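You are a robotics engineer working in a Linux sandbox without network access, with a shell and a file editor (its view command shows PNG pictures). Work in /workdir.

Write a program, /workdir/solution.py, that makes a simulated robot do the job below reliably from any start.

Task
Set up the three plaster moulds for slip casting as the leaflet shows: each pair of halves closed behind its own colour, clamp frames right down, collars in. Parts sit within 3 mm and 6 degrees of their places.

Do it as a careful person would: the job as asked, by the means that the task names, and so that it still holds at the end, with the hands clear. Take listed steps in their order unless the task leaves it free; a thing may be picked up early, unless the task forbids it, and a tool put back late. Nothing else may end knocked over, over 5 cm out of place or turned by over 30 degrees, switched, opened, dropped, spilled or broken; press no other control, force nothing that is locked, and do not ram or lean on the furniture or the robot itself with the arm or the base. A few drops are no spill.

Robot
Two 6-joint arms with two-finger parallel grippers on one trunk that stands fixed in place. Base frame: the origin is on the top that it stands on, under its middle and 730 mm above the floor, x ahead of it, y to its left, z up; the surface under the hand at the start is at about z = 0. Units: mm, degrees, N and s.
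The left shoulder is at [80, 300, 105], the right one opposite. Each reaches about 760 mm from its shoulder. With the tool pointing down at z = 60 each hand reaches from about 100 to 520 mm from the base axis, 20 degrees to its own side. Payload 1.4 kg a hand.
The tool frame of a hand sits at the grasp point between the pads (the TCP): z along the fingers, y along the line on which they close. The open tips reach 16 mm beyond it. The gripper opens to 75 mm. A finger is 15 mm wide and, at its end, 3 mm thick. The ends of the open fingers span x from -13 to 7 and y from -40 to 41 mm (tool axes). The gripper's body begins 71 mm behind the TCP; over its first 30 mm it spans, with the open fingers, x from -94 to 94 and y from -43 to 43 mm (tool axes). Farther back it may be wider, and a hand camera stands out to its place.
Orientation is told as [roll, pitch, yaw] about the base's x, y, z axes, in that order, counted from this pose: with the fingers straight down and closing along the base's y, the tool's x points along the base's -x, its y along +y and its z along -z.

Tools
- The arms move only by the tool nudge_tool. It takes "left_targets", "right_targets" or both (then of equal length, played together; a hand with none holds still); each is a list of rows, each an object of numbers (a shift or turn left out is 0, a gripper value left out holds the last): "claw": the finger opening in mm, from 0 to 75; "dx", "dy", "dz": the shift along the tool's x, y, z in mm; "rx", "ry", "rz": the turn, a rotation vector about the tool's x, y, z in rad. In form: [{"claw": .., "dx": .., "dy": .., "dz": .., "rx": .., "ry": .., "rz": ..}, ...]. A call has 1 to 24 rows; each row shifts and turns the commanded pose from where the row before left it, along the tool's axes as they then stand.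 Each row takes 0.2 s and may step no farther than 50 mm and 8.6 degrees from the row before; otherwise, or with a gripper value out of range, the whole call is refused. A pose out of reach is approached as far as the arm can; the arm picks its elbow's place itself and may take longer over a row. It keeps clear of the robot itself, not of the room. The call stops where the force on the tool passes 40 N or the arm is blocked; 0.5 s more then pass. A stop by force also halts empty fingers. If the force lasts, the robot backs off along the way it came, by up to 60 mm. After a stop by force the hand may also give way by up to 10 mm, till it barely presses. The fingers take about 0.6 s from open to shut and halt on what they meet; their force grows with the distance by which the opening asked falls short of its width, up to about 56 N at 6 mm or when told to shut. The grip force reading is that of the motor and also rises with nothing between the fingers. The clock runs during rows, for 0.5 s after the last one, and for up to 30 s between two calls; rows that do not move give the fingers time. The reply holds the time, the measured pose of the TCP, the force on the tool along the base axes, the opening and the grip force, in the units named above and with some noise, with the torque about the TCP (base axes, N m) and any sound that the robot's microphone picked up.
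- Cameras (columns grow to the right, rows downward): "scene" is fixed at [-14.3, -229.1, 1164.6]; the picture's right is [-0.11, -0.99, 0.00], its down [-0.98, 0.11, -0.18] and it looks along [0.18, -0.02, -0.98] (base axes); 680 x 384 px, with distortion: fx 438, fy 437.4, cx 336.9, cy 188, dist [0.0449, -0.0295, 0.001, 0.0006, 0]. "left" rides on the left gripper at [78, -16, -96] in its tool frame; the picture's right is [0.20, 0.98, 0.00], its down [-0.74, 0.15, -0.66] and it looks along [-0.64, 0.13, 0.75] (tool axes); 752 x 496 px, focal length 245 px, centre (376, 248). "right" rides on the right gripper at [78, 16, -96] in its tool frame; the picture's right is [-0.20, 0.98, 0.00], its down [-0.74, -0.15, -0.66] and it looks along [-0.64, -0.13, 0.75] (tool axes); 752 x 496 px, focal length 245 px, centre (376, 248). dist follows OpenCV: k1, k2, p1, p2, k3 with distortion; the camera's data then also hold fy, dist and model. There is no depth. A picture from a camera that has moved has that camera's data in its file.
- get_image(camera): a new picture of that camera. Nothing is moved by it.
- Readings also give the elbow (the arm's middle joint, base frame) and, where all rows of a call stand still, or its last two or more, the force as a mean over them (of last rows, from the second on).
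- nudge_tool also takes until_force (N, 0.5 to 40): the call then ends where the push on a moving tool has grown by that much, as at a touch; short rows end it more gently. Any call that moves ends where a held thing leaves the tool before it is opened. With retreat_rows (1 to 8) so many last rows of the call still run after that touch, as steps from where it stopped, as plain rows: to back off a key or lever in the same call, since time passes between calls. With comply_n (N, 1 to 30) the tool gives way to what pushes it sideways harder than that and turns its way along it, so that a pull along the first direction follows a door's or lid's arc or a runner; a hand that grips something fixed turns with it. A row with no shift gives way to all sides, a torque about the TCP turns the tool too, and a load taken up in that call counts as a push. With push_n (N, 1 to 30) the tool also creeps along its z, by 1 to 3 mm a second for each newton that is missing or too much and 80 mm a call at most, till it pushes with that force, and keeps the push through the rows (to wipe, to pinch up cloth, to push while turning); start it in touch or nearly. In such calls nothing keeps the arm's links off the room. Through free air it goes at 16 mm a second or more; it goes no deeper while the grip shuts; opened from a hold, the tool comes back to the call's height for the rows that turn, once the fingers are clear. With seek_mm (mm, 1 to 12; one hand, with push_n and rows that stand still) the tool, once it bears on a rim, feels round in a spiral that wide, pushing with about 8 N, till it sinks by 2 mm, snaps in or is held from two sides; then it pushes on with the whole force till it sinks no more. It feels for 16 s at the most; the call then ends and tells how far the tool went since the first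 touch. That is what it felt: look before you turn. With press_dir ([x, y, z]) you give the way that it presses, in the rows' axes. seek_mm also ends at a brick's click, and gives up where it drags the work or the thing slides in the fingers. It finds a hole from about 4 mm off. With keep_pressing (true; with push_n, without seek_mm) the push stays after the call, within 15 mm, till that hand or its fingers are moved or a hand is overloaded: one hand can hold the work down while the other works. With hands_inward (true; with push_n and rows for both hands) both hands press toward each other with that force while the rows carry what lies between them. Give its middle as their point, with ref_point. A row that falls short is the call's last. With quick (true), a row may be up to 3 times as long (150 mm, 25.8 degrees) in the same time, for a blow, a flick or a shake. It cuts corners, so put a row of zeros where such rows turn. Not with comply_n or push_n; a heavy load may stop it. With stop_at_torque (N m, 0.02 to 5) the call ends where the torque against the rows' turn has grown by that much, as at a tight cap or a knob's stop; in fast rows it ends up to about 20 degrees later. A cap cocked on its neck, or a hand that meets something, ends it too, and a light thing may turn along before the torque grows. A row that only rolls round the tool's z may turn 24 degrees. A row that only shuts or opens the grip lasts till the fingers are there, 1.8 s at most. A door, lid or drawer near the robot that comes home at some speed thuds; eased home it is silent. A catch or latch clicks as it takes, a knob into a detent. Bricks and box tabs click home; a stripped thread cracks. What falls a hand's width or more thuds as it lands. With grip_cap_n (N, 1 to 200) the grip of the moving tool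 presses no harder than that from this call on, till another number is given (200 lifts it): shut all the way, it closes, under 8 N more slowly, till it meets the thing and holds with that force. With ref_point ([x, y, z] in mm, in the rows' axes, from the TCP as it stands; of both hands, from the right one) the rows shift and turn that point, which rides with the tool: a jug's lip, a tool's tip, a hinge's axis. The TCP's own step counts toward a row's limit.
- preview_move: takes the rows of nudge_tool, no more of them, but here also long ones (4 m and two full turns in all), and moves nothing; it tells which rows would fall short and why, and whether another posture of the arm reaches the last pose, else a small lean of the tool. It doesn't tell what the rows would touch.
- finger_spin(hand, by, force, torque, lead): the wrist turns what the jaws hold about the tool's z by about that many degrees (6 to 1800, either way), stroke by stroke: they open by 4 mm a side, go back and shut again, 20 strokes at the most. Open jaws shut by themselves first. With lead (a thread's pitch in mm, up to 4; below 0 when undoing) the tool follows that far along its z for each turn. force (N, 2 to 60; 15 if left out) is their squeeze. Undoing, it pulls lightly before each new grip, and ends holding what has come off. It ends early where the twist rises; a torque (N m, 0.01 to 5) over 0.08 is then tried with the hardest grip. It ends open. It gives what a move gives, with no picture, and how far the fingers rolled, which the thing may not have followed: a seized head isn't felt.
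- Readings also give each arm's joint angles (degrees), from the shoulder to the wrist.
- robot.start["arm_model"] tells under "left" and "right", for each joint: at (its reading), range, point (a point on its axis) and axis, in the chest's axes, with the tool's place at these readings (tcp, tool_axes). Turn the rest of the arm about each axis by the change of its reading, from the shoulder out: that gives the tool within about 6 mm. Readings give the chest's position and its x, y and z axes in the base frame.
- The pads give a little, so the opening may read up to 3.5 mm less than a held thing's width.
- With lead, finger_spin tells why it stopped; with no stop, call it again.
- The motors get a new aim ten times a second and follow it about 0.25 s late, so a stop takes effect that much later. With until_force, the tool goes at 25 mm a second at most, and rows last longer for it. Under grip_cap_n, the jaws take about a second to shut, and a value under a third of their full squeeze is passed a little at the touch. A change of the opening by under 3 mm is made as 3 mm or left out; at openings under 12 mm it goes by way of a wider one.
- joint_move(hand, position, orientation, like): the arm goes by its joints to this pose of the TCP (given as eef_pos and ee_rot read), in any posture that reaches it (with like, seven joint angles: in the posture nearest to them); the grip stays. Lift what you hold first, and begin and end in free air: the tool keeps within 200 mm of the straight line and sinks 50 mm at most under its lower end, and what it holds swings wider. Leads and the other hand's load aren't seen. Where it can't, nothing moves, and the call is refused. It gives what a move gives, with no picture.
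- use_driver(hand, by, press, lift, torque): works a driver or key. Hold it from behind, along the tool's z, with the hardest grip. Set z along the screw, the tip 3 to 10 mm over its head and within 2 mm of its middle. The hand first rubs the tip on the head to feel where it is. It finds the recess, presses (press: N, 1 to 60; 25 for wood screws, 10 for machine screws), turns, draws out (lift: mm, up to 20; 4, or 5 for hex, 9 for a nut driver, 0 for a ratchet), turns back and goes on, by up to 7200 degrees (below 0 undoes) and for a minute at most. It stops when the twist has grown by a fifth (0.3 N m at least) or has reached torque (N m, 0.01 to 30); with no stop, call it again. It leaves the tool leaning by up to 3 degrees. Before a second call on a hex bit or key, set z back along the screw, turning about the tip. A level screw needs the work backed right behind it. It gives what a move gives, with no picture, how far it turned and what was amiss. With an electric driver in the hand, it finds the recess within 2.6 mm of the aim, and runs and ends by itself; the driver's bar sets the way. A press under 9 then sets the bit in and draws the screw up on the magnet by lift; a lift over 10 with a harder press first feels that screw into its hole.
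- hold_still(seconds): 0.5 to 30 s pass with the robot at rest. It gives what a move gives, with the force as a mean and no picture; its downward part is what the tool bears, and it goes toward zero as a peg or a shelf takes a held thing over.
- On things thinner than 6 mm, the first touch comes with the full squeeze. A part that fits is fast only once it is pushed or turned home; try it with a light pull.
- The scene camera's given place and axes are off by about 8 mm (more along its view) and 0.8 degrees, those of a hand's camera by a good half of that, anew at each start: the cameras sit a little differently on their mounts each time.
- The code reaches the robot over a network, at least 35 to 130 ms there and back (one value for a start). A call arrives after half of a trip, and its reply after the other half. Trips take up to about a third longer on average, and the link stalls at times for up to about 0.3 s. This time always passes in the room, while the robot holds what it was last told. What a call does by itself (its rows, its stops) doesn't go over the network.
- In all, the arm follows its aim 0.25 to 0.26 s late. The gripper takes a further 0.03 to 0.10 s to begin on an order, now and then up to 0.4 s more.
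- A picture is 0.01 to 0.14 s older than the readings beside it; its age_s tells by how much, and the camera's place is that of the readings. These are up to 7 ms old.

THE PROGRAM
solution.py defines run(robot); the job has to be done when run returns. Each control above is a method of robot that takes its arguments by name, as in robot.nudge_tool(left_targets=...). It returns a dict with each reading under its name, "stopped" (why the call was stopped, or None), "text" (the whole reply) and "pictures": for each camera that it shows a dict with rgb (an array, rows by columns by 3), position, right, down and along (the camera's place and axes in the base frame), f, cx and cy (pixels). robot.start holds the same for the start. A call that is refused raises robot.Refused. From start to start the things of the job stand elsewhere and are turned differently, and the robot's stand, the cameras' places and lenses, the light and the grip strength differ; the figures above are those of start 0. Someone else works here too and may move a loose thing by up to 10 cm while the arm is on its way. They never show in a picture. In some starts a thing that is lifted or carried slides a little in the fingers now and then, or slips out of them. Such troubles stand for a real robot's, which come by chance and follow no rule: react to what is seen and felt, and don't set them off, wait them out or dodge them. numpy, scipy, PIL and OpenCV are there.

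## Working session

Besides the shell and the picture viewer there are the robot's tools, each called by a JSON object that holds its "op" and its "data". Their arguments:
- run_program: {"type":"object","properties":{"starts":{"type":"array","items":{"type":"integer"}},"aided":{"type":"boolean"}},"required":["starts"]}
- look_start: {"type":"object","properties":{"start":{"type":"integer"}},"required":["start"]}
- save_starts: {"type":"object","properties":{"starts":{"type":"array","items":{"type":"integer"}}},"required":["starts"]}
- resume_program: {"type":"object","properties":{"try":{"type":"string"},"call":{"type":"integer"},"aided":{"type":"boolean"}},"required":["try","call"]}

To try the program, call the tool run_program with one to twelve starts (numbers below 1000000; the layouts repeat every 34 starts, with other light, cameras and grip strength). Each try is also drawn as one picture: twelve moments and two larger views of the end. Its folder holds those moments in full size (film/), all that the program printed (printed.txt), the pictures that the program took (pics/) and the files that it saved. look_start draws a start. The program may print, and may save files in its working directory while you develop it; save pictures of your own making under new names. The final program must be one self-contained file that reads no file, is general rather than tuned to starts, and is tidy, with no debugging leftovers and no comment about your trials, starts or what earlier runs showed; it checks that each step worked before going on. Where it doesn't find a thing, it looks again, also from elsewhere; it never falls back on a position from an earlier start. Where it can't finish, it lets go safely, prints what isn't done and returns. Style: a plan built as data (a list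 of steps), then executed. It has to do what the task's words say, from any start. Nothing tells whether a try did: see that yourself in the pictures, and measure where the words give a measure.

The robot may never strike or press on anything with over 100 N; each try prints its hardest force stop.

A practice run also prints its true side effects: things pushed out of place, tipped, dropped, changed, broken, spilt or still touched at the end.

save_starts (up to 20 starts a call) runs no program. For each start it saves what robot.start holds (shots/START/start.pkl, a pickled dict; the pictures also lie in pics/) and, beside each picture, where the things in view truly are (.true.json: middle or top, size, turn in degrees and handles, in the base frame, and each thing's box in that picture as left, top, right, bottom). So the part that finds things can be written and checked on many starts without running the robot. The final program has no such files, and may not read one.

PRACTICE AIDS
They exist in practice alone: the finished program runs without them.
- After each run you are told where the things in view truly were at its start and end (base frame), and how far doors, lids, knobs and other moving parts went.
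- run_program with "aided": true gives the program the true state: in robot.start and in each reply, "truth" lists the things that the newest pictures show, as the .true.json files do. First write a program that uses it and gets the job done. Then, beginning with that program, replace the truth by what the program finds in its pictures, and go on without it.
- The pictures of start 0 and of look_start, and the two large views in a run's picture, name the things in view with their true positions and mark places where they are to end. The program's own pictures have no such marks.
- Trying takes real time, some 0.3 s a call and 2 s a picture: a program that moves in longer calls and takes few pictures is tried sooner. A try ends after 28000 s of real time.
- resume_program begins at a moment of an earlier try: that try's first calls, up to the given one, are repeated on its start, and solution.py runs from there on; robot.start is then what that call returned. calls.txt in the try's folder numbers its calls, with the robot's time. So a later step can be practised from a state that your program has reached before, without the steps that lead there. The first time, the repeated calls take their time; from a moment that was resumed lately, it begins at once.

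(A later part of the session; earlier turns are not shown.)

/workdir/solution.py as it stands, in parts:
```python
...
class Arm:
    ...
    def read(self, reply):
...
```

```bash
cd /workdir; tail -n 330 solution.py
```

```text
            if norm(error) < 0.9:
                break
            left, before = error @ before / (before @ before + 1e-9), error
            drag = drag + 2.5 if left > 0.6 else drag / 2 if left > 0 else 0.0
            self.press(goal() @ eased, watched, drag)


# ---------------------------------------------------------------- the job

SEARCHED = [np.array([x, y, 20.0]) for x in (60, 230, 400) for y in range(-500, 501, 200)]
LEVEL = np.array([1, 1, 0, 0, 0, 1])
NUDGED = spread((2, 2, 0.1), (0.05, 0.05, 0.7))     # how far the bed may have gone since it was last seen


class Job:
    PATIENCE = 12                     # troubles without getting any further, before it gives up
    TIME_LIMIT = 3600                 # and seconds in all

    def __init__(self, robot, stages):
        self.hands, self.stages = Hands(robot), stages
        self.world, self.sight = self.hands.world, self.hands.sight
        self.done, self.placed, self.doubted = set(), {}, set()
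        self.redone = dict.fromkeys(POCKETS, 0)
        self.chance = np.random.default_rng(0)

    @property
    def bed(self):
        return next((thing for thing in self.world.things if thing.shape is BED_SHAPE), None)

    def step(self, stage, colour):
        return next((s for steps in self.stages for s in steps if (s.stage, s.colour) == (stage, colour)), None)

    def mould(self, colour):
        return [thing for step, thing in self.placed.items() if step.colour == colour]

    def loose(self):
        return [thing for thing in self.world.things if thing.shape.radius < 100 and not thing.absent
                and thing not in self.placed.values()]

    def strays(self):
        """The loose things that lie on the bed, the topmost first."""
        back, bounds = inv(self.bed.pose), np.ptp(BED_SHAPE.outline[:, :2], axis=0) / 2 + 5
        things = [t for t in self.loose() if (np.abs(apply(back, t.centre) - BED_SHAPE.centre)[:2] < bounds).all()]
        return sorted(things, key=lambda t: -t.centre[2])

    def misfit(self, step, thing, place=None):
        """How a thing lies against the step's place, in the bed's axes."""
        seen = inv(self.bed.pose) @ (thing.pose if place is None else place)
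        errors = np.array([offset(step.place, seen @ twin) for twin in thing.shape.twins])
        return errors[np.abs(errors[:, 5]).argmin()] * (1, 1, 1, 1, 1, thing.shape is not COLLAR_SHAPE)

    def sits(self, step, thing, leeway=0.0):
        """Whether a thing is in the step's place; a half may still have some way to go."""
        error = self.misfit(step, thing)
        return (not thing.lost and not (step.pairs and thing.misses > 2)
                and norm(error[:2]) < 2.9 + 2 * bool(step.gap) + leeway and -4 < error[2] < 2.6 + leeway
                and max(norm(error[3:5]), abs(error[5])) < (4.5 + leeway) * DEG)

    def base(self, step):
        """What the step's part comes to stand on."""
        stage = "foot" if step.gap else step.fits
        return self.placed.get(self.step(stage, step.colour), self.bed)

    def rocks(self, colour):
        """Whether a load in that pocket may tip the bed over the board's edge, one way or the other."""
        depth = on_board(self.sight.board.pose, apply(self.bed.pose, POCKETS[colour] * X))
        return depth > -10 if angle(self.bed.pose[:3, 2], Z) > 1.5 * DEG else depth < 10

    def goal(self, step, engaged=False):
        """The step's place, lined up with the part that it has to fit; once they engage, set off to draw that home."""
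        other = self.step(step.fits, step.colour)
        shift = LEVEL * self.misfit(other, self.placed[other]) if other else np.zeros(6)
        off = norm(shift[:2]) + 1e-9
        shift[:2] *= -min(0.5, 0.5 / off) if engaged else max(0, 1 - step.give / off)
        shift[5] *= step.fits != "foot"
        return self.bed.pose @ stepped(step.place, shift) @ pose(-step.gap * X)

    def take_stock(self):
        views = self.hands.survey()
        self.sight.settle(views)
        self.sight.take_stock(views)
        self.sight.cloth = self.sight.clutter(views)

    def search(self, shape, near=None):
        """Looks for a thing of that shape: first around a place where it was, then all over the table."""
        spots = [(spot + self.chance.uniform(-50, 50, 3) * (1, 1, 0), 2) for spot in SEARCHED]
        if near is not None:
            spots = [(np.r_[near[:2], 20], 5), *sorted(spots, key=lambda spot: norm(spot[0] - near))]
        views, wanted = [], self.sight.missing()[shape]
        for spot, count in spots:
            for i, (view, _) in enumerate(self.hands.views_of(spot, count)):
                views = views[-11:] + [view]
                if len(views) > 1:
                    self.sight.take_stock(views, POSSIBLE if len(views) > 3 else SURE, True, i in (2, 4))
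                if self.sight.missing().get(shape, 0) < wanted:
                    return
        raise Trouble(f"a {shape.name} is nowhere to be seen")

    def recover(self, thing):
        """Looks for a thing that has left its place; it may have knocked against what stood near."""
        riders = {rider: inv(thing.pose) @ rider.pose for rider in self.placed.values() if thing is self.bed}
        for rider in riders:
            rider.absent = True
        for other in self.loose():
            if norm((other.centre - thing.centre)[:2]) < 120:
                self.world.loosen(other, spread((3, 3, 0.2), (0.2, 0.2, 4)))
        self.doubted.update(step.colour for step, part in self.placed.items()
                            if part in riders or norm((part.centre - thing.centre)[:2]) < 130)
        self.search(thing.shape, thing.centre)
        for rider, place in riders.items():
            self.world.put(rider, thing.pose @ place, spread((1, 1, 0.2), (0.2, 0.2, 1.5)), rider.base)

    def halves(self, colour):
        return [self.step("left half", colour), self.step("right half", colour)]

    def join(self, step, couple):
        """From now on, the two halves of a mould count as one thing."""
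        self.world.things = [thing for thing in self.world.things if thing not in couple.members]
        for half in self.halves(step.colour):
            del self.placed[half]
        return self.world.add(step.shape, couple.pose, spread((1, 1, 0.3), 0.5), self.base(step))

    def split(self, step, pair):
        """A pair that may have come apart counts as two halves again."""
        self.world.things.remove(pair)
        for half in self.halves(step.colour):
            place = pair.pose @ pose(turn=half.place[:3, :3]) @ pose(-0.5 * X)
            self.placed[half] = self.world.add(half.shape, place, spread((2, 1, 0.5), (0.5, 0.5, 2)), self.base(half))
        self.doubted.add(step.colour)

    def undo(self, step):
        """Strikes off a step, and the later ones of the same mould."""
        order = [other for steps in self.stages for other in steps if other.colour == step.colour]
        for other in reversed(order[order.index(step):]):
            self.done.discard(other)
            self.placed.pop(other, None)
            for pair in [thing for thing in self.world.things if other.pairs and thing.shape is other.shape]:
                self.split(other, pair)

    def inspect(self, colour):
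        """Looks at a mould from two sides, and strikes off the steps whose parts are not in their places."""
        spot = apply(self.bed.pose, (POCKETS[colour], 0, 50))
        things = self.mould(colour) + [thing for thing in self.strays() if norm((thing.centre - spot)[:2]) < 50]
        uppers = [thing for thing in things if thing.shape is not FOOT_SHAPE] or things
        plays = {thing: step.play for step, thing in self.placed.items()}
        self.world.loosen(self.bed, NUDGED)
        for thing in uppers:
            play = min(1.5, plays.get(thing, np.inf) / 3)
            self.world.loosen(thing, spread((play, play, 0.8), (0.5, 0.5, 1.3 * play)))
        looks = [fits for _, fits in self.hands.views_of(spot, 2, self.bed, *uppers)]
        if not looks:
            raise Trouble(f"the {colour} mould can't be looked at")
        for thing in uppers:
            if max((fits[thing].support for fits in looks if thing in fits), default=1) < 0.53:
                thing.lose()
        self.doubted.discard(colour)
        for step, thing in list(self.placed.items()):
            if thing in uppers and step in self.done and not self.sits(step, thing, 0.3 * min(self.redone[colour], 3)):
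                self.redone[colour] += 1
                self.undo(step)

    def candidates(self, steps):
        """The things that the steps could be done with, and those on the bed that have to be cleared away first."""
        strays, shapes = self.strays(), [step.shape for step in steps]
        if steps[0].pairs and not strays:
            return [Couple(step.shape, [self.placed[half] for half in self.halves(step.colour)]) for step in steps], []
        wanted = [thing for thing in strays or self.loose() if thing.shape in shapes]
        return wanted, [thing for thing in strays if thing not in wanted
                        or sum(norm((thing.centre - other.centre)[:2]) < 60 for other in strays) > 1]

    def placings(self, things, steps, daring):
        """For each of the things and each step that it suits: the cost, the next move, the thing and the step."""
        for thing in things:
            router = Router(self.sight, thing, self.hands.risk, daring)
            for step in (step for step in steps if step.shape is thing.shape):
                move = router.route(ending(router, step, self.bed.pose @ step.place, self.mould(step.colour)))
                if move:
                    yield move.cost + 6 * self.rocks(step.colour), move, thing, step

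    def removals(self, things, daring):
        """The same for moves that take the things out of the way."""
        for thing in things:
            move = Router(self.sight, thing, self.hands.risk, daring).removal()
            if move:
                yield move.cost, move, thing, None

    def choose(self, steps):
        """The cheapest next move for any of the steps, with its thing and its step; or one that clears the way."""
        wanted, blocking = self.candidates(steps)
        near = [thing for thing in self.loose() if any(0 < norm(thing.centre - w.centre) < 100 for w in wanted)]
        for daring in (False, True):
            options = [*self.placings([] if blocking else wanted, steps, daring)]
            options = options or [*self.removals(blocking[:1] or near, daring)]
            if options:
                return min(options, key=lambda option: option[0])[1:]
        for thing in set(blocking[:1] or wanted) & set(self.loose()):
            thing.lose()
        raise Trouble(f"there is no way to do the {steps[0]}")

    def take(self, move, thing, step):
        """Gets a thing into the fingers; two halves are pressed shut by that, and become a pair."""
        couple = isinstance(thing, Couple)
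        if couple:
            self.doubted.add(step.colour)
        held = self.hands.grasp(thing, move)
        if held is None:
            if couple:
                self.undo(self.step("right half", step.colour))
            else:
                thing.lose()
            raise Trouble(f"the {thing.shape.name} was not gripped well")
        self.hands.load = Load(self.join(step, thing) if couple else thing, move, held)

    def do(self, move, thing, step):
        hands, bed = self.hands, self.bed
        self.take(move, thing, step)
        thing = hands.load.thing
        if not move.final:
            hands.lift()
            return hands.set_down(move.goal)
        side = min(thing.shape.twins, key=lambda twin: norm(offset(bed.pose @ step.place @ twin, move.goal)[3:]))
        watched = [bed, *self.mould(step.colour)]

        def goal():
            return self.goal(step) @ side

        if (np.abs(hands.error(goal())) < slack(6, 6, 10, 10)).all():
            hands.look(*watched)
        else:
            hands.lift()
            hands.bring(goal() @ pose(-step.slide * X), max(step.depth + 16, 22))
            hands.confirm(bed, NUDGED)
            if step.slide:
                hands.align(lambda: goal() @ pose((-step.slide / 3, 0, 3.5)), slack(2, 2, 2, 2), watched, 1)
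        self.doubted.add(step.colour)
        other = self.step(step.fits, step.colour)
        if other and not self.sits(other, self.placed[other], 1.5):
            raise Trouble(f"the {other} has left its place")
        if not step.depth:
            hands.land(goal, 1.4 if step.gap else 1.0, watched)
        elif not hands.insert(goal, step.depth, watched, step.tries):
            if step.shape is FRAME_SHAPE:
                self.undo(self.step(step.fits, step.colour))
            raise Trouble(f"the {step} does not go in")
        elif step.fits:
            hands.centre(lambda: self.goal(step, True) @ side, watched)
        base = self.base(step)
        self.world.loosen(bed, NUDGED / 8)
        hands.jostle(watched)
        aside, play = np.clip(-in_axes(goal()) @ hands.error(goal()), -step.play, step.play), min(1, step.play * 0.7)
        plain = hands.release(goal() @ stepped(np.eye(4), LEVEL * aside), spread((play, play, 1.2), (1, 1, 1.5)), base)
        self.done.add(step)
        self.placed[step] = thing
        if plain and all(self.sits(s, part) for s, part in self.placed.items() if s.colour == step.colour):
            self.doubted.discard(step.colour)
            seated = bed.pose @ stepped(step.place, LEVEL * self.misfit(step, thing))
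            self.world.put(thing, seated, spread((0.8 * play, 0.8 * play, 0.3), (0.3, 0.3, 1.2)), base)

    def put_away(self):
        """Sets the load down on free ground, or else where it came from; it has to be made out afresh there."""
        load = self.hands.load
        load.thing.pose = self.world.tool(self.hands.arm) @ load.pose
        place = Router(self.sight, load.thing, self.hands.risk).refuge(load.move)
        self.hands.set_down(load.origin if place is None else place)
        if not self.bed.lost:
            load.thing.lose()

    def advance(self, steps):
        """Puts right what a trouble has left, or else does the next thing toward these steps."""
        for thing in self.loose():
            if thing.misses > 2:
                thing.lose()
        for colour, shape in PAIR_SHAPES.items():
            if any(thing.lost and thing.shape is shape for thing in self.world.things):
                return self.undo(self.step("closed pair", colour))
        lost = [thing for thing in self.world.things if thing.lost]
        unseen = [step.shape for step in steps if step.shape in self.sight.missing()]
        if not self.bed:
            self.search(BED_SHAPE)
        elif self.bed.lost:
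            self.recover(self.bed)
        elif self.hands.load:
            self.put_away()
        elif self.doubted:
            self.inspect(min(self.doubted))
        elif lost:
            self.recover(lost[0])
        elif unseen:
            self.search(unseen[0])
        elif not steps[0].shape:
            self.inspect(steps[0].colour)
            self.done.update(steps[:self.open_steps() == steps])
        else:
            self.do(*self.choose(steps))

    def open_steps(self):
        """What is left of the first stage that is not done."""
        return next(filter(None, ([step for step in steps if step not in self.done] for steps in self.stages)), [])

    def run(self):
        self.take_stock()
        troubles = furthest = 0
        while (self.open_steps() or self.doubted) and troubles < self.PATIENCE and self.hands.clock < self.TIME_LIMIT:
            before = len(self.done)
            try:
                self.advance(self.open_steps())
                troubles += len(self.done) < before
            except Trouble as trouble:
                troubles += 1
                self.hands.back_off()
            if len(self.done) > furthest:
                troubles, furthest = 0, len(self.done)
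        self.finish()

    def finish(self):
        """Leaves the hands empty and clear, and tells what is not done."""
        for action in (self.put_away, self.hands.lay_down):
            with contextlib.suppress(Trouble):
                if self.hands.load:
                    action()
        with contextlib.suppress(Trouble):
            self.hands.use(None)
        undone = [str(step) for stage in self.stages for step in stage
                  if step not in self.done or step in self.placed and not self.sits(step, self.placed[step], 0.3)]
        undone += [f"a new look at the {colour} mould" for colour in sorted(self.doubted)]
        print(f"Not done: {', '.join(undone)}." if undone else "All three moulds are set up.")


def run(robot):
    Job(robot, leaflet_steps()).run()
```

```bash
cd /workdir; grep -n "as trouble" -A3 src/*.py; cat build.py
```

```text
src/j_job.py:312:            except Trouble as trouble:
src/j_job.py-313-                log("== TROUBLE", trouble); log_scene(self, 0)  #DEV
src/j_job.py-314-                troubles += 1
src/j_job.py-315-                self.hands.back_off()
import sys,glob,re
# build.py dev [extra.py ...] | final
s=''.join(open(f).read() for f in sorted(glob.glob('/workdir/src/*.py')))
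if sys.argv[1]=='final': s=''.join(l for l in s.splitlines(True) if not l.rstrip().endswith('#DEV'))
else:
    for f in sys.argv[2:]+['/workdir/x_dev.py']: s+='\n\n'+open(f).read()
open('/workdir/solution.py','w').write(s)
```

```bash
cd /workdir; sed -i 's/except Trouble as trouble:/except Trouble:/; s/log("== TROUBLE", trouble); log_scene/log("== TROUBLE", __import__("sys").exc_info()[1]); log_scene/' src/j_job.py; python build.py final; python lint.py | tail -4; python -c "
import ast,builtins,importlib.util
s=open('solution.py').read(); t=ast.parse(s)
spec=importlib.util.spec_from_file_location('m','solution.py'); m=importlib.util.module_from_spec(spec)
import sys; sys.modules['m']=m; spec.loader.exec_module(m)
import dis,types
def walk(c):
    for i in dis.get_instructions(c):
        if i.opname=='LOAD_GLOBAL' and not hasattr(m,i.argval) and not hasattr(builtins,i.argval): print('undefined',c.co_name,i.argval)
    for k in c.co_consts:
        if isinstance(k,types.CodeType): walk(k)
walk(compile(s,'solution.py','exec')); print('ok')
"; grep -h "#DEV" src/*.py | grep -v "^ *log" ; cp solution.py old/final_v10.py; md5sum solution.py
```

```text
unused local candidates shapes
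unused top: ['half_shape', 'pair_shape', 'run']
unused methods: []
long lines: []
ok
        self.rgb = np.asarray(data["rgb"]) if "KEEP" in globals() else None  #DEV
        if "short" in text: log("preview", text[:300])  #DEV
        arm.behind = arm.aim - arm.q  #DEV
        note_view(view, reply)  #DEV
            if step.colour == colour: log("== SEEN", step, show(self.misfit(step, thing)), [round(f[thing].support, 2) for f in looks if thing in f])  #DEV
ba4ded309a0b161a30d344d53f012a05  solution.py
```

```bash
cd /workdir; grep -n "behind\b\|\.rgb\b" solution.py | head
```

```text
768:            behind, band = self.aim[joint] - self.q[joint], self.friction[joint] * burden[joint]
770:                heading = np.sign(behind)
771:                if abs(behind) < band:
773:            slope, surprise = np.kron([1, heading * burden[joint]], np.eye(6)[joint]), behind - heading * band
1334:        behind = apply(inv(self.leaflet.pose), spots)
1336:                     & ((behind[:, 0] < -5) | (np.abs(behind[:, 1]) > 235))]
```

{"op": "run_program", "data": {"starts": [306,309,312,315,318,321,324,327,330,333,336,339]}}

```text
start 306: the program ran to its end; ended at 979 s after 749 calls; force stops 0; side effects: none; picture: runs/028_start306/film.png
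truly, at the start (base frame, mm): casting bed middle [108.0, -158.0, 17.0], turned 169.0 degrees; mould foot middle [104.0, -34.0, 17.0], turned 43.0 degrees; short mould half middle [196.0, -37.0, 32.0], turned -105.0 degrees; short mould half middle [285.0, -539.0, 32.0], turned -91.0 degrees; clamp frame middle [184.0, -578.0, 17.0], turned -91.0 degrees; pouring collar middle [385.0, -131.0, 22.0], turned 4.0 degrees; mould foot middle [170.0, -659.0, 18.0], turned 78.0 degrees; tall mould half middle [192.0, -464.0, 44.0], turned -72.0 degrees; tall mould half middle [260.0, 139.0, 44.0], turned 10.0 degrees; clamp frame middle [386.0, -492.0, 17.0], turned -91.0 degrees; pouring collar middle [394.0, 23.0, 22.0], turned -91.0 degrees; mould foot middle [178.0, 159.0, 19.0], turned 15.0 degrees; medium mould half middle [308.0, -645.0, 38.0], turned 33.0 degrees; medium mould half middle [294.0, 43.0, 38.0], turned -91.0 degrees; clamp frame middle [384.0, -587.0, 17.0], turned -91.0 degrees; pouring collar middle [377.0, 111.0, 22.0], turned -68.0 degrees
truly, at the end (base frame, mm): casting bed middle [107.0, -158.0, 17.0], turned 170.0 degrees; mould foot middle [209.0, -180.0, 36.0], turned -11.0 degrees; short mould half middle [195.0, -177.0, 64.0], turned 169.0 degrees; short mould half middle [219.0, -182.0, 66.0], turned -12.0 degrees; clamp frame middle [207.0, -180.0, 74.0], turned 78.0 degrees; pouring collar middle [-2.0, -140.0, 95.0], turned 13.0 degrees; mould foot middle [3.0, -141.0, 25.0], turned 79.0 degrees; tall mould half middle [115.0, -162.0, 73.0], turned -11.0 degrees; tall mould half middle [90.0, -158.0, 71.0], turned 170.0 degrees; clamp frame middle [0.0, -140.0, 76.0], turned -10.0 degrees; pouring collar middle [102.0, -160.0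, 112.0], turned 19.0 degrees; mould foot middle [105.0, -160.0, 30.0], turned -100.0 degrees; medium mould half middle [-12.0, -139.0, 60.0], turned 170.0 degrees; medium mould half middle [13.0, -142.0, 62.0], turned -10.0 degrees; clamp frame middle [102.0, -160.0, 93.0], turned -11.0 degrees; pouring collar middle [206.0, -179.0, 93.0], turned -30.0 degrees
All three moulds are set up.

start 309: the program ran to its end; ended at 1156 s after 811 calls; force stops 0; side effects: none; picture: runs/028_start309/film.png
truly, at the start (base frame, mm): casting bed middle [230.0, 183.0, 18.0], turned -89.0 degrees; mould foot middle [181.0, 403.0, 21.0], turned -30.0 degrees; short mould half middle [325.0, 418.0, 32.0], turned 91.0 degrees; short mould half middle [126.0, -189.0, 15.0], turned 46.0 degrees; clamp frame middle [233.0, -147.0, 17.0], turned -89.0 degrees; pouring collar middle [430.0, 360.0, 22.0], turned 128.0 degrees; mould foot middle [204.0, -18.0, 21.0], turned -178.0 degrees; tall mould half middle [294.0, -264.0, 15.0], turned 158.0 degrees; tall mould half middle [330.0, 543.0, 44.0], turned 68.0 degrees; clamp frame middle [432.0, -54.0, 17.0], turned -89.0 degrees; pouring collar middle [424.0, 461.0, 22.0], turned -89.0 degrees; mould foot middle [222.0, 587.0, 20.0], turned -172.0 degrees; medium mould half middle [349.0, -187.0, 38.0], turned -151.0 degrees; medium mould half middle [324.0, 478.0, 38.0], turned -89.0 degrees; clamp frame middle [433.0, -149.0, 17.0], turned -89.0 degrees; pouring collar middle [423.0, 536.0, 22.0], turned -89.0 degrees
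truly, at the end (base frame, mm): casting bed middle [230.0, 183.0, 18.0], turned -89.0 degrees; mould foot middle [232.0, 289.0, 32.0], turned -89.0 degrees; short mould half middle [231.0, 301.0, 61.0], turned 91.0 degrees; short mould half middle [232.0, 276.0, 61.0], turned -89.0 degrees; clamp frame middle [234.0, 183.0, 94.0], turned 1.0 degrees; pouring collar middle [231.0, 289.0, 89.0], turned 86.0 degrees; mould foot middle [235.0, 78.0, 32.0], turned -179.0 degrees; tall mould half middle [234.0, 171.0, 73.0], turned -89.0 degrees; tall mould half middle [233.0, 196.0, 73.0], turned 91.0 degrees; clamp frame middle [236.0, 79.0, 82.0], turned 2.0 degrees; pouring collar middle [233.0, 183.0, 113.0], turned 140.0 degrees; mould foot middle [233.0, 183.0, 31.0], turned 1.0 degrees; medium mould half middle [236.0, 66.0, 67.0], turned -88.0 degrees; medium mould half middle [235.0, 91.0, 67.0], turned 92.0 degrees; clamp frame middle [231.0, 288.0, 70.0], turned -179.0 degrees; pouring collar middle [236.0, 78.0, 101.0], turned -178.0 degrees
All three moulds are set up.

start 312: the program ran to its end; ended at 1264 s after 915 calls; force stops 0; side effects: none; picture: runs/028_start312/film.png
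truly, at the start (base frame, mm): casting bed middle [276.0, -39.0, 18.0], turned -24.0 degrees; mould foot middle [54.0, 145.0, 12.0], turned -6.0 degrees; short mould half middle [355.0, 234.0, 32.0], turned 90.0 degrees; short mould half middle [210.0, -427.0, 15.0], turned 84.0 degrees; clamp frame middle [255.0, -330.0, 17.0], turned -90.0 degrees; pouring collar middle [468.0, 119.0, 22.0], turned -32.0 degrees; mould foot middle [219.0, -220.0, 21.0], turned -16.0 degrees; tall mould half middle [363.0, -449.0, 35.0], turned 57.0 degrees; tall mould half middle [355.0, 351.0, 44.0], turned -90.0 degrees; clamp frame middle [455.0, -240.0, 17.0], turned -90.0 degrees; pouring collar middle [455.0, 275.0, 22.0], turned -90.0 degrees; mould foot middle [253.0, 408.0, 19.0], turned 97.0 degrees; medium mould half middle [363.0, -297.0, 38.0], turned 77.0 degrees; medium mould half middle [355.0, 293.0, 38.0], turned -90.0 degrees; clamp frame middle [455.0, -335.0, 17.0], turned -90.0 degrees; pouring collar middle [466.0, 343.0, 22.0], turned 28.0 degrees
truly, at the end (base frame, mm): casting bed middle [276.0, -39.0, 18.0], turned -24.0 degrees; mould foot middle [180.0, 6.0, 31.0], turned -24.0 degrees; short mould half middle [169.0, 11.0, 61.0], turned 155.0 degrees; short mould half middle [193.0, -1.0, 61.0], turned -24.0 degrees; clamp frame middle [373.0, -79.0, 82.0], turned -23.0 degrees; pouring collar middle [277.0, -37.0, 113.0], turned -114.0 degrees; mould foot middle [277.0, -36.0, 31.0], turned -114.0 degrees; tall mould half middle [265.0, -31.0, 73.0], turned 156.0 degrees; tall mould half middle [288.0, -42.0, 73.0], turned -24.0 degrees; clamp frame middle [181.0, 5.0, 70.0], turned -25.0 degrees; pouring collar middle [375.0, -80.0, 101.0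], turned -32.0 degrees; mould foot middle [373.0, -77.0, 32.0], turned 156.0 degrees; medium mould half middle [361.0, -73.0, 67.0], turned 157.0 degrees; medium mould half middle [385.0, -84.0, 67.0], turned -23.0 degrees; clamp frame middle [277.0, -37.0, 94.0], turned -25.0 degrees; pouring collar middle [181.0, 5.0, 89.0], turned -31.0 degrees
All three moulds are set up.

start 315: the program ran to its end; ended at 1036 s after 746 calls; force stops 0; side effects: none; picture: runs/028_start315/film.png
truly, at the start (base frame, mm): casting bed middle [282.0, 10.0, 18.0], turned -5.0 degrees; mould foot middle [166.0, 201.0, 16.0], turned 92.0 degrees; short mould half middle [355.0, 284.0, 32.0], turned 90.0 degrees; short mould half middle [355.0, -259.0, 32.0], turned -2.0 degrees; clamp frame middle [255.0, -280.0, 17.0], turned -90.0 degrees; pouring collar middle [471.0, 262.0, 22.0], turned 147.0 degrees; mould foot middle [176.0, -174.0, 18.0], turned 140.0 degrees; tall mould half middle [154.0, -385.0, 35.0], turned -161.0 degrees; tall mould half middle [372.0, 432.0, 44.0], turned 6.0 degrees; clamp frame middle [455.0, -190.0, 17.0], turned -90.0 degrees; pouring collar middle [450.0, 388.0, 22.0], turned 96.0 degrees; mould foot middle [197.0, 392.0, 21.0], turned -1.0 degrees; medium mould half middle [396.0, -370.0, 34.0], turned 49.0 degrees; medium mould half middle [355.0, 343.0, 38.0], turned -90.0 degrees; clamp frame middle [455.0, -285.0, 17.0], turned -90.0 degrees; pouring collar middle [458.0, 461.0, 13.0], turned -166.0 degrees
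truly, at the end (base frame, mm): casting bed middle [282.0, 10.0, 18.0], turned -5.0 degrees; mould foot middle [177.0, 23.0, 31.0], turned -95.0 degrees; short mould half middle [165.0, 23.0, 61.0], turned 175.0 degrees; short mould half middle [191.0, 21.0, 61.0], turned -5.0 degrees; clamp frame middle [178.0, 22.0, 70.0], turned 85.0 degrees; pouring collar middle [387.0, 3.0, 101.0], turned 112.0 degrees; mould foot middle [387.0, 4.0, 32.0], turned -95.0 degrees; tall mould half middle [295.0, 12.0, 73.0], turned -5.0 degrees; tall mould half middle [269.0, 14.0, 73.0], turned 174.0 degrees; clamp frame middle [388.0, 4.0, 82.0], turned -4.0 degrees; pouring collar middle [178.0, 21.0, 89.0], turned 80.0 degrees; mould foot middle [282.0, 13.0, 31.0], turned 175.0 degrees; medium mould half middle [400.0, 2.0, 67.0], turned -4.0 degrees; medium mould half middle [375.0, 5.0, 67.0], turned 176.0 degrees; clamp frame middle [282.0, 13.0, 94.0], turned -6.0 degrees; pouring collar middle [282.0, 12.0, 113.0], turned 36.0 degrees
All three moulds are set up.

start 318: the program ran to its end; ended at 1262 s after 845 calls; force stops 0; side effects: none; picture: runs/028_start318/film.png
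truly, at the start (base frame, mm): casting bed middle [234.0, -61.0, 18.0], turned 144.0 degrees; mould foot middle [131.0, 138.0, 12.0], turned 12.0 degrees; short mould half middle [301.0, 185.0, 32.0], turned 103.0 degrees; short mould half middle [373.0, -299.0, 32.0], turned 70.0 degrees; clamp frame middle [255.0, -330.0, 17.0], turned -90.0 degrees; pouring collar middle [455.0, 200.0, 22.0], turned -90.0 degrees; mould foot middle [214.0, -420.0, 17.0], turned -85.0 degrees; tall mould half middle [223.0, -249.0, 44.0], turned 75.0 degrees; tall mould half middle [378.0, 391.0, 44.0], turned 46.0 degrees; clamp frame middle [455.0, -240.0, 17.0], turned -90.0 degrees; pouring collar middle [455.0, 275.0, 22.0], turned -90.0 degrees; mould foot middle [179.0, 356.0, 18.0], turned -95.0 degrees; medium mould half middle [347.0, -453.0, 29.0], turned -161.0 degrees; medium mould half middle [355.0, 293.0, 38.0], turned -90.0 degrees; clamp frame middle [455.0, -335.0, 17.0], turned -90.0 degrees; pouring collar middle [472.0, 391.0, 22.0], turned -172.0 degrees
truly, at the end (base frame, mm): casting bed middle [234.0, -61.0, 18.0], turned 145.0 degrees; mould foot middle [232.0, -64.0, 31.0], turned 54.0 degrees; short mould half middle [329.0, -132.0, 61.0], turned -35.0 degrees; short mould half middle [307.0, -117.0, 61.0], turned 145.0 degrees; clamp frame middle [232.0, -64.0, 94.0], turned 54.0 degrees; pouring collar middle [232.0, -64.0, 113.0], turned -169.0 degrees; mould foot middle [319.0, -124.0, 32.0], turned 55.0 degrees; tall mould half middle [242.0, -71.0, 73.0], turned -36.0 degrees; tall mould half middle [222.0, -56.0, 73.0], turned 144.0 degrees; clamp frame middle [318.0, -125.0, 70.0], turned -35.0 degrees; pouring collar middle [318.0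, -126.0, 89.0], turned -94.0 degrees; mould foot middle [146.0, -2.0, 31.0], turned -36.0 degrees; medium mould half middle [136.0, 5.0, 67.0], turned 144.0 degrees; medium mould half middle [156.0, -10.0, 67.0], turned -36.0 degrees; clamp frame middle [146.0, -3.0, 82.0], turned -36.0 degrees; pouring collar middle [146.0, -2.0, 101.0], turned -11.0 degrees
All three moulds are set up.

start 321: the program ran to its end; ended at 996 s after 721 calls; force stops 0; side effects: none; picture: runs/028_start321/film.png
truly, at the start (base frame, mm): casting bed middle [244.0, 227.0, 18.0], turned -60.0 degrees; mould foot middle [255.0, 435.0, 21.0], turned -90.0 degrees; short mould half middle [355.0, 434.0, 32.0], turned 90.0 degrees; short mould half middle [278.0, -246.0, 23.0], turned 2.0 degrees; clamp frame middle [255.0, -130.0, 17.0], turned -90.0 degrees; pouring collar middle [460.0, 373.0, 22.0], turned 48.0 degrees; mould foot middle [265.0, -20.0, 21.0], turned -117.0 degrees; tall mould half middle [355.0, -26.0, 44.0], turned 90.0 degrees; tall mould half middle [325.0, 576.0, 44.0], turned 55.0 degrees; clamp frame middle [455.0, -40.0, 17.0], turned -90.0 degrees; pouring collar middle [469.0, 440.0, 22.0], turned 176.0 degrees; mould foot middle [164.0, 499.0, 17.0], turned 168.0 degrees; medium mould half middle [416.0, -267.0, 29.0], turned 88.0 degrees; medium mould half middle [355.0, 493.0, 38.0], turned -90.0 degrees; clamp frame middle [455.0, -116.0, 17.0], turned 13.0 degrees; pouring collar middle [449.0, 612.0, 13.0], turned 171.0 degrees
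truly, at the end (base frame, mm): casting bed middle [245.0, 228.0, 18.0], turned -60.0 degrees; mould foot middle [248.0, 230.0, 31.0], turned -150.0 degrees; short mould half middle [188.0, 332.0, 61.0], turned 120.0 degrees; short mould half middle [201.0, 310.0, 61.0], turned -60.0 degrees; clamp frame middle [301.0, 138.0, 82.0], turned -60.0 degrees; pouring collar middle [248.0, 229.0, 113.0], turned -12.0 degrees; mould foot middle [195.0, 321.0, 31.0], turned -60.0 degrees; tall mould half middle [242.0, 240.0, 73.0], turned 121.0 degrees; tall mould half middle [255.0, 219.0, 73.0], turned -59.0 degrees; clamp frame middle [249.0, 229.0, 94.0], turned -59.0 degrees; pouring collar middle [300.0, 139.0, 101.0], turned -124.0 degrees; mould foot middle [301.0, 139.0, 32.0], turned 30.0 degrees; medium mould half middle [307.0, 128.0, 67.0], turned -60.0 degrees; medium mould half middle [294.0, 149.0, 67.0], turned 120.0 degrees; clamp frame middle [195.0, 321.0, 70.0], turned -60.0 degrees; pouring collar middle [195.0, 320.0, 89.0], turned 141.0 degrees
All three moulds are set up.

start 324: the program ran to its end; ended at 1210 s after 882 calls; force stops 0; side effects: none; picture: runs/028_start324/film.png
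truly, at the start (base frame, mm): casting bed middle [296.0, 171.0, 18.0], turned -180.0 degrees; mould foot middle [157.0, 337.0, 16.0], turned 72.0 degrees; short mould half middle [228.0, 426.0, 32.0], turned 95.0 degrees; short mould half middle [164.0, -154.0, 28.0], turned 44.0 degrees; clamp frame middle [255.0, -130.0, 17.0], turned -90.0 degrees; pouring collar middle [455.0, 400.0, 22.0], turned -90.0 degrees; mould foot middle [251.0, -3.0, 21.0], turned 22.0 degrees; tall mould half middle [130.0, 24.0, 35.0], turned -16.0 degrees; tall mould half middle [315.0, 561.0, 44.0], turned -67.0 degrees; clamp frame middle [455.0, -40.0, 17.0], turned -90.0 degrees; pouring collar middle [453.0, 529.0, 22.0], turned -101.0 degrees; mould foot middle [224.0, 560.0, 21.0], turned 75.0 degrees; medium mould half middle [304.0, -255.0, 29.0], turned 1.0 degrees; medium mould half middle [351.0, 460.0, 38.0], turned -87.0 degrees; clamp frame middle [464.0, -118.0, 17.0], turned 167.0 degrees; pouring collar middle [442.0, 593.0, 22.0], turned -74.0 degrees
truly, at the end (base frame, mm): casting bed middle [296.0, 171.0, 18.0], turned -180.0 degrees; mould foot middle [192.0, 167.0, 31.0], turned 0.0 degrees; short mould half middle [415.0, 167.0, 61.0], turned 1.0 degrees; short mould half middle [388.0, 166.0, 61.0], turned -179.0 degrees; clamp frame middle [401.0, 166.0, 70.0], turned -179.0 degrees; pouring collar middle [401.0, 168.0, 89.0], turned 80.0 degrees; mould foot middle [296.0, 167.0, 31.0], turned -90.0 degrees; tall mould half middle [283.0, 166.0, 73.0], turned -179.0 degrees; tall mould half middle [309.0, 167.0, 73.0], turned 1.0 degrees; clamp frame middle [297.0, 166.0, 94.0], turned -88.0 degrees; pouring collar middle [192.0, 166.0, 101.0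], turned 81.0 degrees; mould foot middle [402.0, 167.0, 32.0], turned -180.0 degrees; medium mould half middle [179.0, 166.0, 67.0], turned -179.0 degrees; medium mould half middle [204.0, 167.0, 67.0], turned 1.0 degrees; clamp frame middle [191.0, 167.0, 82.0], turned -89.0 degrees; pouring collar middle [296.0, 167.0, 113.0], turned 168.0 degrees
All three moulds are set up.

start 327: the program ran to its end; ended at 1221 s after 900 calls; force stops 0; side effects: none; picture: runs/028_start327/film.png
truly, at the start (base frame, mm): casting bed middle [269.0, 124.0, 18.0], turned 167.0 degrees; mould foot middle [148.0, 439.0, 18.0], turned 38.0 degrees; short mould half middle [226.0, 396.0, 32.0], turned 9.0 degrees; short mould half middle [402.0, -238.0, 23.0], turned -126.0 degrees; clamp frame middle [239.0, -132.0, 17.0], turned -89.0 degrees; pouring collar middle [431.0, 315.0, 22.0], turned -54.0 degrees; mould foot middle [139.0, -40.0, 16.0], turned 70.0 degrees; tall mould half middle [337.0, -28.0, 44.0], turned 91.0 degrees; tall mould half middle [330.0, 550.0, 44.0], turned -89.0 degrees; clamp frame middle [438.0, -40.0, 17.0], turned -89.0 degrees; pouring collar middle [437.0, 422.0, 22.0], turned -111.0 degrees; mould foot middle [237.0, 567.0, 21.0], turned -135.0 degrees; medium mould half middle [228.0, -235.0, 33.0], turned 32.0 degrees; medium mould half middle [330.0, 492.0, 38.0], turned -89.0 degrees; clamp frame middle [439.0, -135.0, 17.0], turned -89.0 degrees; pouring collar middle [430.0, 550.0, 22.0], turned -89.0 degrees
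truly, at the end (base frame, mm): casting bed middle [269.0, 124.0, 18.0], turned 167.0 degrees; mould foot middle [269.0, 120.0, 31.0], turned 77.0 degrees; short mould half middle [383.0, 93.0, 61.0], turned -13.0 degrees; short mould half middle [359.0, 99.0, 61.0], turned 167.0 degrees; clamp frame middle [372.0, 96.0, 70.0], turned -13.0 degrees; pouring collar middle [267.0, 121.0, 113.0], turned -127.0 degrees; mould foot middle [166.0, 145.0, 31.0], turned 77.0 degrees; tall mould half middle [281.0, 118.0, 73.0], turned -13.0 degrees; tall mould half middle [256.0, 124.0, 73.0], turned 167.0 degrees; clamp frame middle [166.0, 145.0, 82.0], turned -13.0 degrees; pouring collar middle [166.0, 145.0, 101.0], turned 146.0 degrees; mould foot middle [371.0, 96.0, 32.0], turned 166.0 degrees; medium mould half middle [154.0, 148.0, 67.0], turned 167.0 degrees; medium mould half middle [178.0, 141.0, 67.0], turned -13.0 degrees; clamp frame middle [269.0, 121.0, 94.0], turned -13.0 degrees; pouring collar middle [371.0, 96.0, 89.0], turned 156.0 degrees
All three moulds are set up.

start 330: the program ran to its end; ended at 1115 s after 793 calls; force stops 0; side effects: none; picture: runs/028_start330/film.png
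truly, at the start (base frame, mm): casting bed middle [220.0, -75.0, 18.0], turned 141.0 degrees; mould foot middle [166.0, 118.0, 18.0], turned 139.0 degrees; short mould half middle [345.0, 132.0, 32.0], turned 90.0 degrees; short mould half middle [155.0, -480.0, 28.0], turned 92.0 degrees; clamp frame middle [241.0, -430.0, 17.0], turned -90.0 degrees; pouring collar middle [430.0, 38.0, 22.0], turned 24.0 degrees; mould foot middle [269.0, -342.0, 21.0], turned -96.0 degrees; tall mould half middle [364.0, -386.0, 44.0], turned -131.0 degrees; tall mould half middle [346.0, 250.0, 44.0], turned -90.0 degrees; clamp frame middle [452.0, -335.0, 17.0], turned 156.0 degrees; pouring collar middle [446.0, 173.0, 22.0], turned -90.0 degrees; mould foot middle [212.0, 261.0, 21.0], turned -127.0 degrees; medium mould half middle [323.0, -482.0, 38.0], turned -5.0 degrees; medium mould half middle [346.0, 192.0, 38.0], turned -90.0 degrees; clamp frame middle [441.0, -437.0, 17.0], turned -90.0 degrees; pouring collar middle [446.0, 248.0, 22.0], turned -90.0 degrees
truly, at the end (base frame, mm): casting bed middle [220.0, -75.0, 18.0], turned 141.0 degrees; mould foot middle [219.0, -77.0, 31.0], turned 142.0 degrees; short mould half middle [289.0, -135.0, 61.0], turned 141.0 degrees; short mould half middle [310.0, -151.0, 61.0], turned -39.0 degrees; clamp frame middle [136.0, -12.0, 82.0], turned 52.0 degrees; pouring collar middle [299.0, -143.0, 89.0], turned -61.0 degrees; mould foot middle [300.0, -143.0, 32.0], turned -38.0 degrees; tall mould half middle [228.0, -85.0, 73.0], turned -39.0 degrees; tall mould half middle [208.0, -69.0, 73.0], turned 141.0 degrees; clamp frame middle [299.0, -143.0, 70.0], turned -129.0 degrees; pouring collar middle [217.0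, -78.0, 113.0], turned -129.0 degrees; mould foot middle [136.0, -11.0, 31.0], turned -128.0 degrees; medium mould half middle [146.0, -20.0, 67.0], turned -39.0 degrees; medium mould half middle [126.0, -4.0, 67.0], turned 142.0 degrees; clamp frame middle [218.0, -77.0, 94.0], turned -39.0 degrees; pouring collar middle [137.0, -12.0, 101.0], turned 169.0 degrees
All three moulds are set up.

start 333: the program ran to its end; ended at 1163 s after 777 calls; force stops 0; side effects: none; picture: runs/028_start333/film.png
truly, at the start (base frame, mm): casting bed middle [230.0, 102.0, 18.0], turned 92.0 degrees; mould foot middle [355.0, 322.0, 21.0], turned 59.0 degrees; short mould half middle [147.0, 307.0, 15.0], turned 43.0 degrees; short mould half middle [346.0, -231.0, 32.0], turned -112.0 degrees; clamp frame middle [255.0, -230.0, 17.0], turned -90.0 degrees; pouring collar middle [463.0, 187.0, 22.0], turned -29.0 degrees; mould foot middle [253.0, -313.0, 18.0], turned -64.0 degrees; tall mould half middle [355.0, -126.0, 44.0], turned 90.0 degrees; tall mould half middle [323.0, 475.0, 44.0], turned 24.0 degrees; clamp frame middle [455.0, -140.0, 17.0], turned -90.0 degrees; pouring collar middle [459.0, 365.0, 22.0], turned 169.0 degrees; medium mould half middle [168.0, -144.0, 34.0], turned -83.0 degrees; medium mould half middle [355.0, 393.0, 38.0], turned -90.0 degrees; clamp frame middle [437.0, -220.0, 17.0], turned 107.0 degrees; pouring collar middle [480.0, 452.0, 22.0], turned -128.0 degrees; mould parts board middle [355.0, 100.0, 5.0], turned -90.0 degrees
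truly, at the end (base frame, mm): casting bed middle [230.0, 102.0, 18.0], turned 92.0 degrees; mould foot middle [224.0, 207.0, 31.0], turned 1.0 degrees; short mould half middle [229.0, 10.0, 61.0], turned 92.0 degrees; short mould half middle [229.0, -17.0, 61.0], turned -88.0 degrees; clamp frame middle [229.0, -4.0, 70.0], turned 2.0 degrees; pouring collar middle [230.0, -2.0, 89.0], turned -118.0 degrees; mould foot middle [227.0, 102.0, 31.0], turned 92.0 degrees; tall mould half middle [226.0, 114.0, 73.0], turned 93.0 degrees; tall mould half middle [228.0, 89.0, 73.0], turned -88.0 degrees; clamp frame middle [224.0, 207.0, 82.0], turned 91.0 degrees; pouring collar middle [227.0, 102.0, 113.0], turned -158.0 degrees; mould foot middle [230.0, -3.0, 32.0], turned 2.0 degrees; medium mould half middle [224.0, 219.0, 67.0], turned 91.0 degrees; medium mould half middle [224.0, 194.0, 67.0], turned -89.0 degrees; clamp frame middle [227.0, 101.0, 94.0], turned -88.0 degrees; pouring collar middle [224.0, 207.0, 101.0], turned -129.0 degrees
All three moulds are set up.

start 336: the program ran to its end; ended at 1282 s after 933 calls; force stops 0; side effects: none; picture: runs/028_start336/film.png
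truly, at the start (base frame, mm): casting bed middle [296.0, -153.0, 18.0], turned -180.0 degrees; mould foot middle [199.0, 6.0, 21.0], turned -124.0 degrees; short mould half middle [349.0, 18.0, 32.0], turned 90.0 degrees; short mould half middle [344.0, -437.0, 32.0], turned -22.0 degrees; clamp frame middle [250.0, -546.0, 17.0], turned -90.0 degrees; pouring collar middle [445.0, -59.0, 22.0], turned -51.0 degrees; mould foot middle [396.0, -643.0, 17.0], turned 116.0 degrees; tall mould half middle [253.0, -668.0, 15.0], turned 70.0 degrees; tall mould half middle [333.0, 172.0, 44.0], turned 44.0 degrees; clamp frame middle [450.0, -455.0, 17.0], turned -90.0 degrees; pouring collar middle [449.0, 60.0, 22.0], turned -90.0 degrees; mould foot middle [237.0, 144.0, 21.0], turned 36.0 degrees; medium mould half middle [94.0, -558.0, 29.0], turned -56.0 degrees; medium mould half middle [349.0, 78.0, 38.0], turned -90.0 degrees; clamp frame middle [450.0, -550.0, 17.0], turned -90.0 degrees; pouring collar middle [449.0, 135.0, 22.0], turned -90.0 degrees
truly, at the end (base frame, mm): casting bed middle [296.0, -152.0, 18.0], turned -180.0 degrees; mould foot middle [401.0, -154.0, 32.0], turned 90.0 degrees; short mould half middle [415.0, -155.0, 61.0], turned -1.0 degrees; short mould half middle [389.0, -154.0, 61.0], turned 179.0 degrees; clamp frame middle [297.0, -155.0, 94.0], turned 0.0 degrees; pouring collar middle [401.0, -154.0, 89.0], turned 69.0 degrees; mould foot middle [191.0, -155.0, 31.0], turned 180.0 degrees; tall mould half middle [284.0, -155.0, 73.0], turned 180.0 degrees; tall mould half middle [309.0, -156.0, 73.0], turned 0.0 degrees; clamp frame middle [402.0, -155.0, 70.0], turned -91.0 degrees; pouring collar middle [298.0, -156.0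, 113.0], turned -58.0 degrees; mould foot middle [297.0, -155.0, 31.0], turned 0.0 degrees; medium mould half middle [204.0, -155.0, 67.0], turned -1.0 degrees; medium mould half middle [178.0, -155.0, 67.0], turned 180.0 degrees; clamp frame middle [191.0, -155.0, 82.0], turned -1.0 degrees; pouring collar middle [192.0, -155.0, 101.0], turned 151.0 degrees
All three moulds are set up.

start 339: the program ran to its end; ended at 1173 s after 834 calls; force stops 0; side effects: none; picture: runs/028_start339/film.png
truly, at the start (base frame, mm): casting bed middle [283.0, 83.0, 18.0], turned 76.0 degrees; mould foot middle [217.0, 342.0, 21.0], turned 49.0 degrees; short mould half middle [118.0, 126.0, 23.0], turned -38.0 degrees; short mould half middle [355.0, -189.0, 32.0], turned -90.0 degrees; clamp frame middle [255.0, -230.0, 17.0], turned -90.0 degrees; pouring collar middle [451.0, 191.0, 22.0], turned -118.0 degrees; mould foot middle [256.0, -327.0, 17.0], turned 144.0 degrees; tall mould half middle [355.0, -126.0, 44.0], turned 90.0 degrees; tall mould half middle [309.0, 552.0, 15.0], turned -82.0 degrees; clamp frame middle [451.0, -153.0, 17.0], turned -139.0 degrees; pouring collar middle [467.0, 341.0, 22.0], turned -112.0 degrees; mould foot middle [196.0, 495.0, 21.0], turned 140.0 degrees; medium mould half middle [355.0, -256.0, 38.0], turned 90.0 degrees; medium mould half middle [355.0, 393.0, 38.0], turned -90.0 degrees; clamp frame middle [455.0, -235.0, 17.0], turned -90.0 degrees; pouring collar middle [474.0, 450.0, 22.0], turned 136.0 degrees
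truly, at the end (base frame, mm): casting bed middle [283.0, 83.0, 18.0], turned 76.0 degrees; mould foot middle [305.0, 185.0, 32.0], turned 166.0 degrees; tall mould half middle [277.0, 71.0, 73.0], turned -104.0 degrees; tall mould half middle [283.0, 96.0, 73.0], turned 76.0 degrees; clamp frame middle [281.0, 83.0, 94.0], turned -14.0 degrees; pouring collar middle [306.0, 185.0, 101.0], turned -164.0 degrees; mould foot middle [280.0, 84.0, 31.0], turned -14.0 degrees; medium mould half middle [309.0, 198.0, 67.0], turned 76.0 degrees; medium mould half middle [303.0, 173.0, 67.0], turned -104.0 degrees; clamp frame middle [306.0, 186.0, 82.0], turned -14.0 degrees; pouring collar middle [281.0, 83.0, 113.0], turned 110.0 degrees; rust red t-shirt middle [307.0, -497.0, 44.0], its own corners (two of the hem, then the upper outer ends) [[213.0, -505.0, 3.0], [317.0, -479.0, 2.0], [226.0, -626.0, 12.0], [238.0, -438.0, 1.0]], the middle of its top edge [417.0, -529.0, 5.0], 12% lying open
All three moulds are set up.
```

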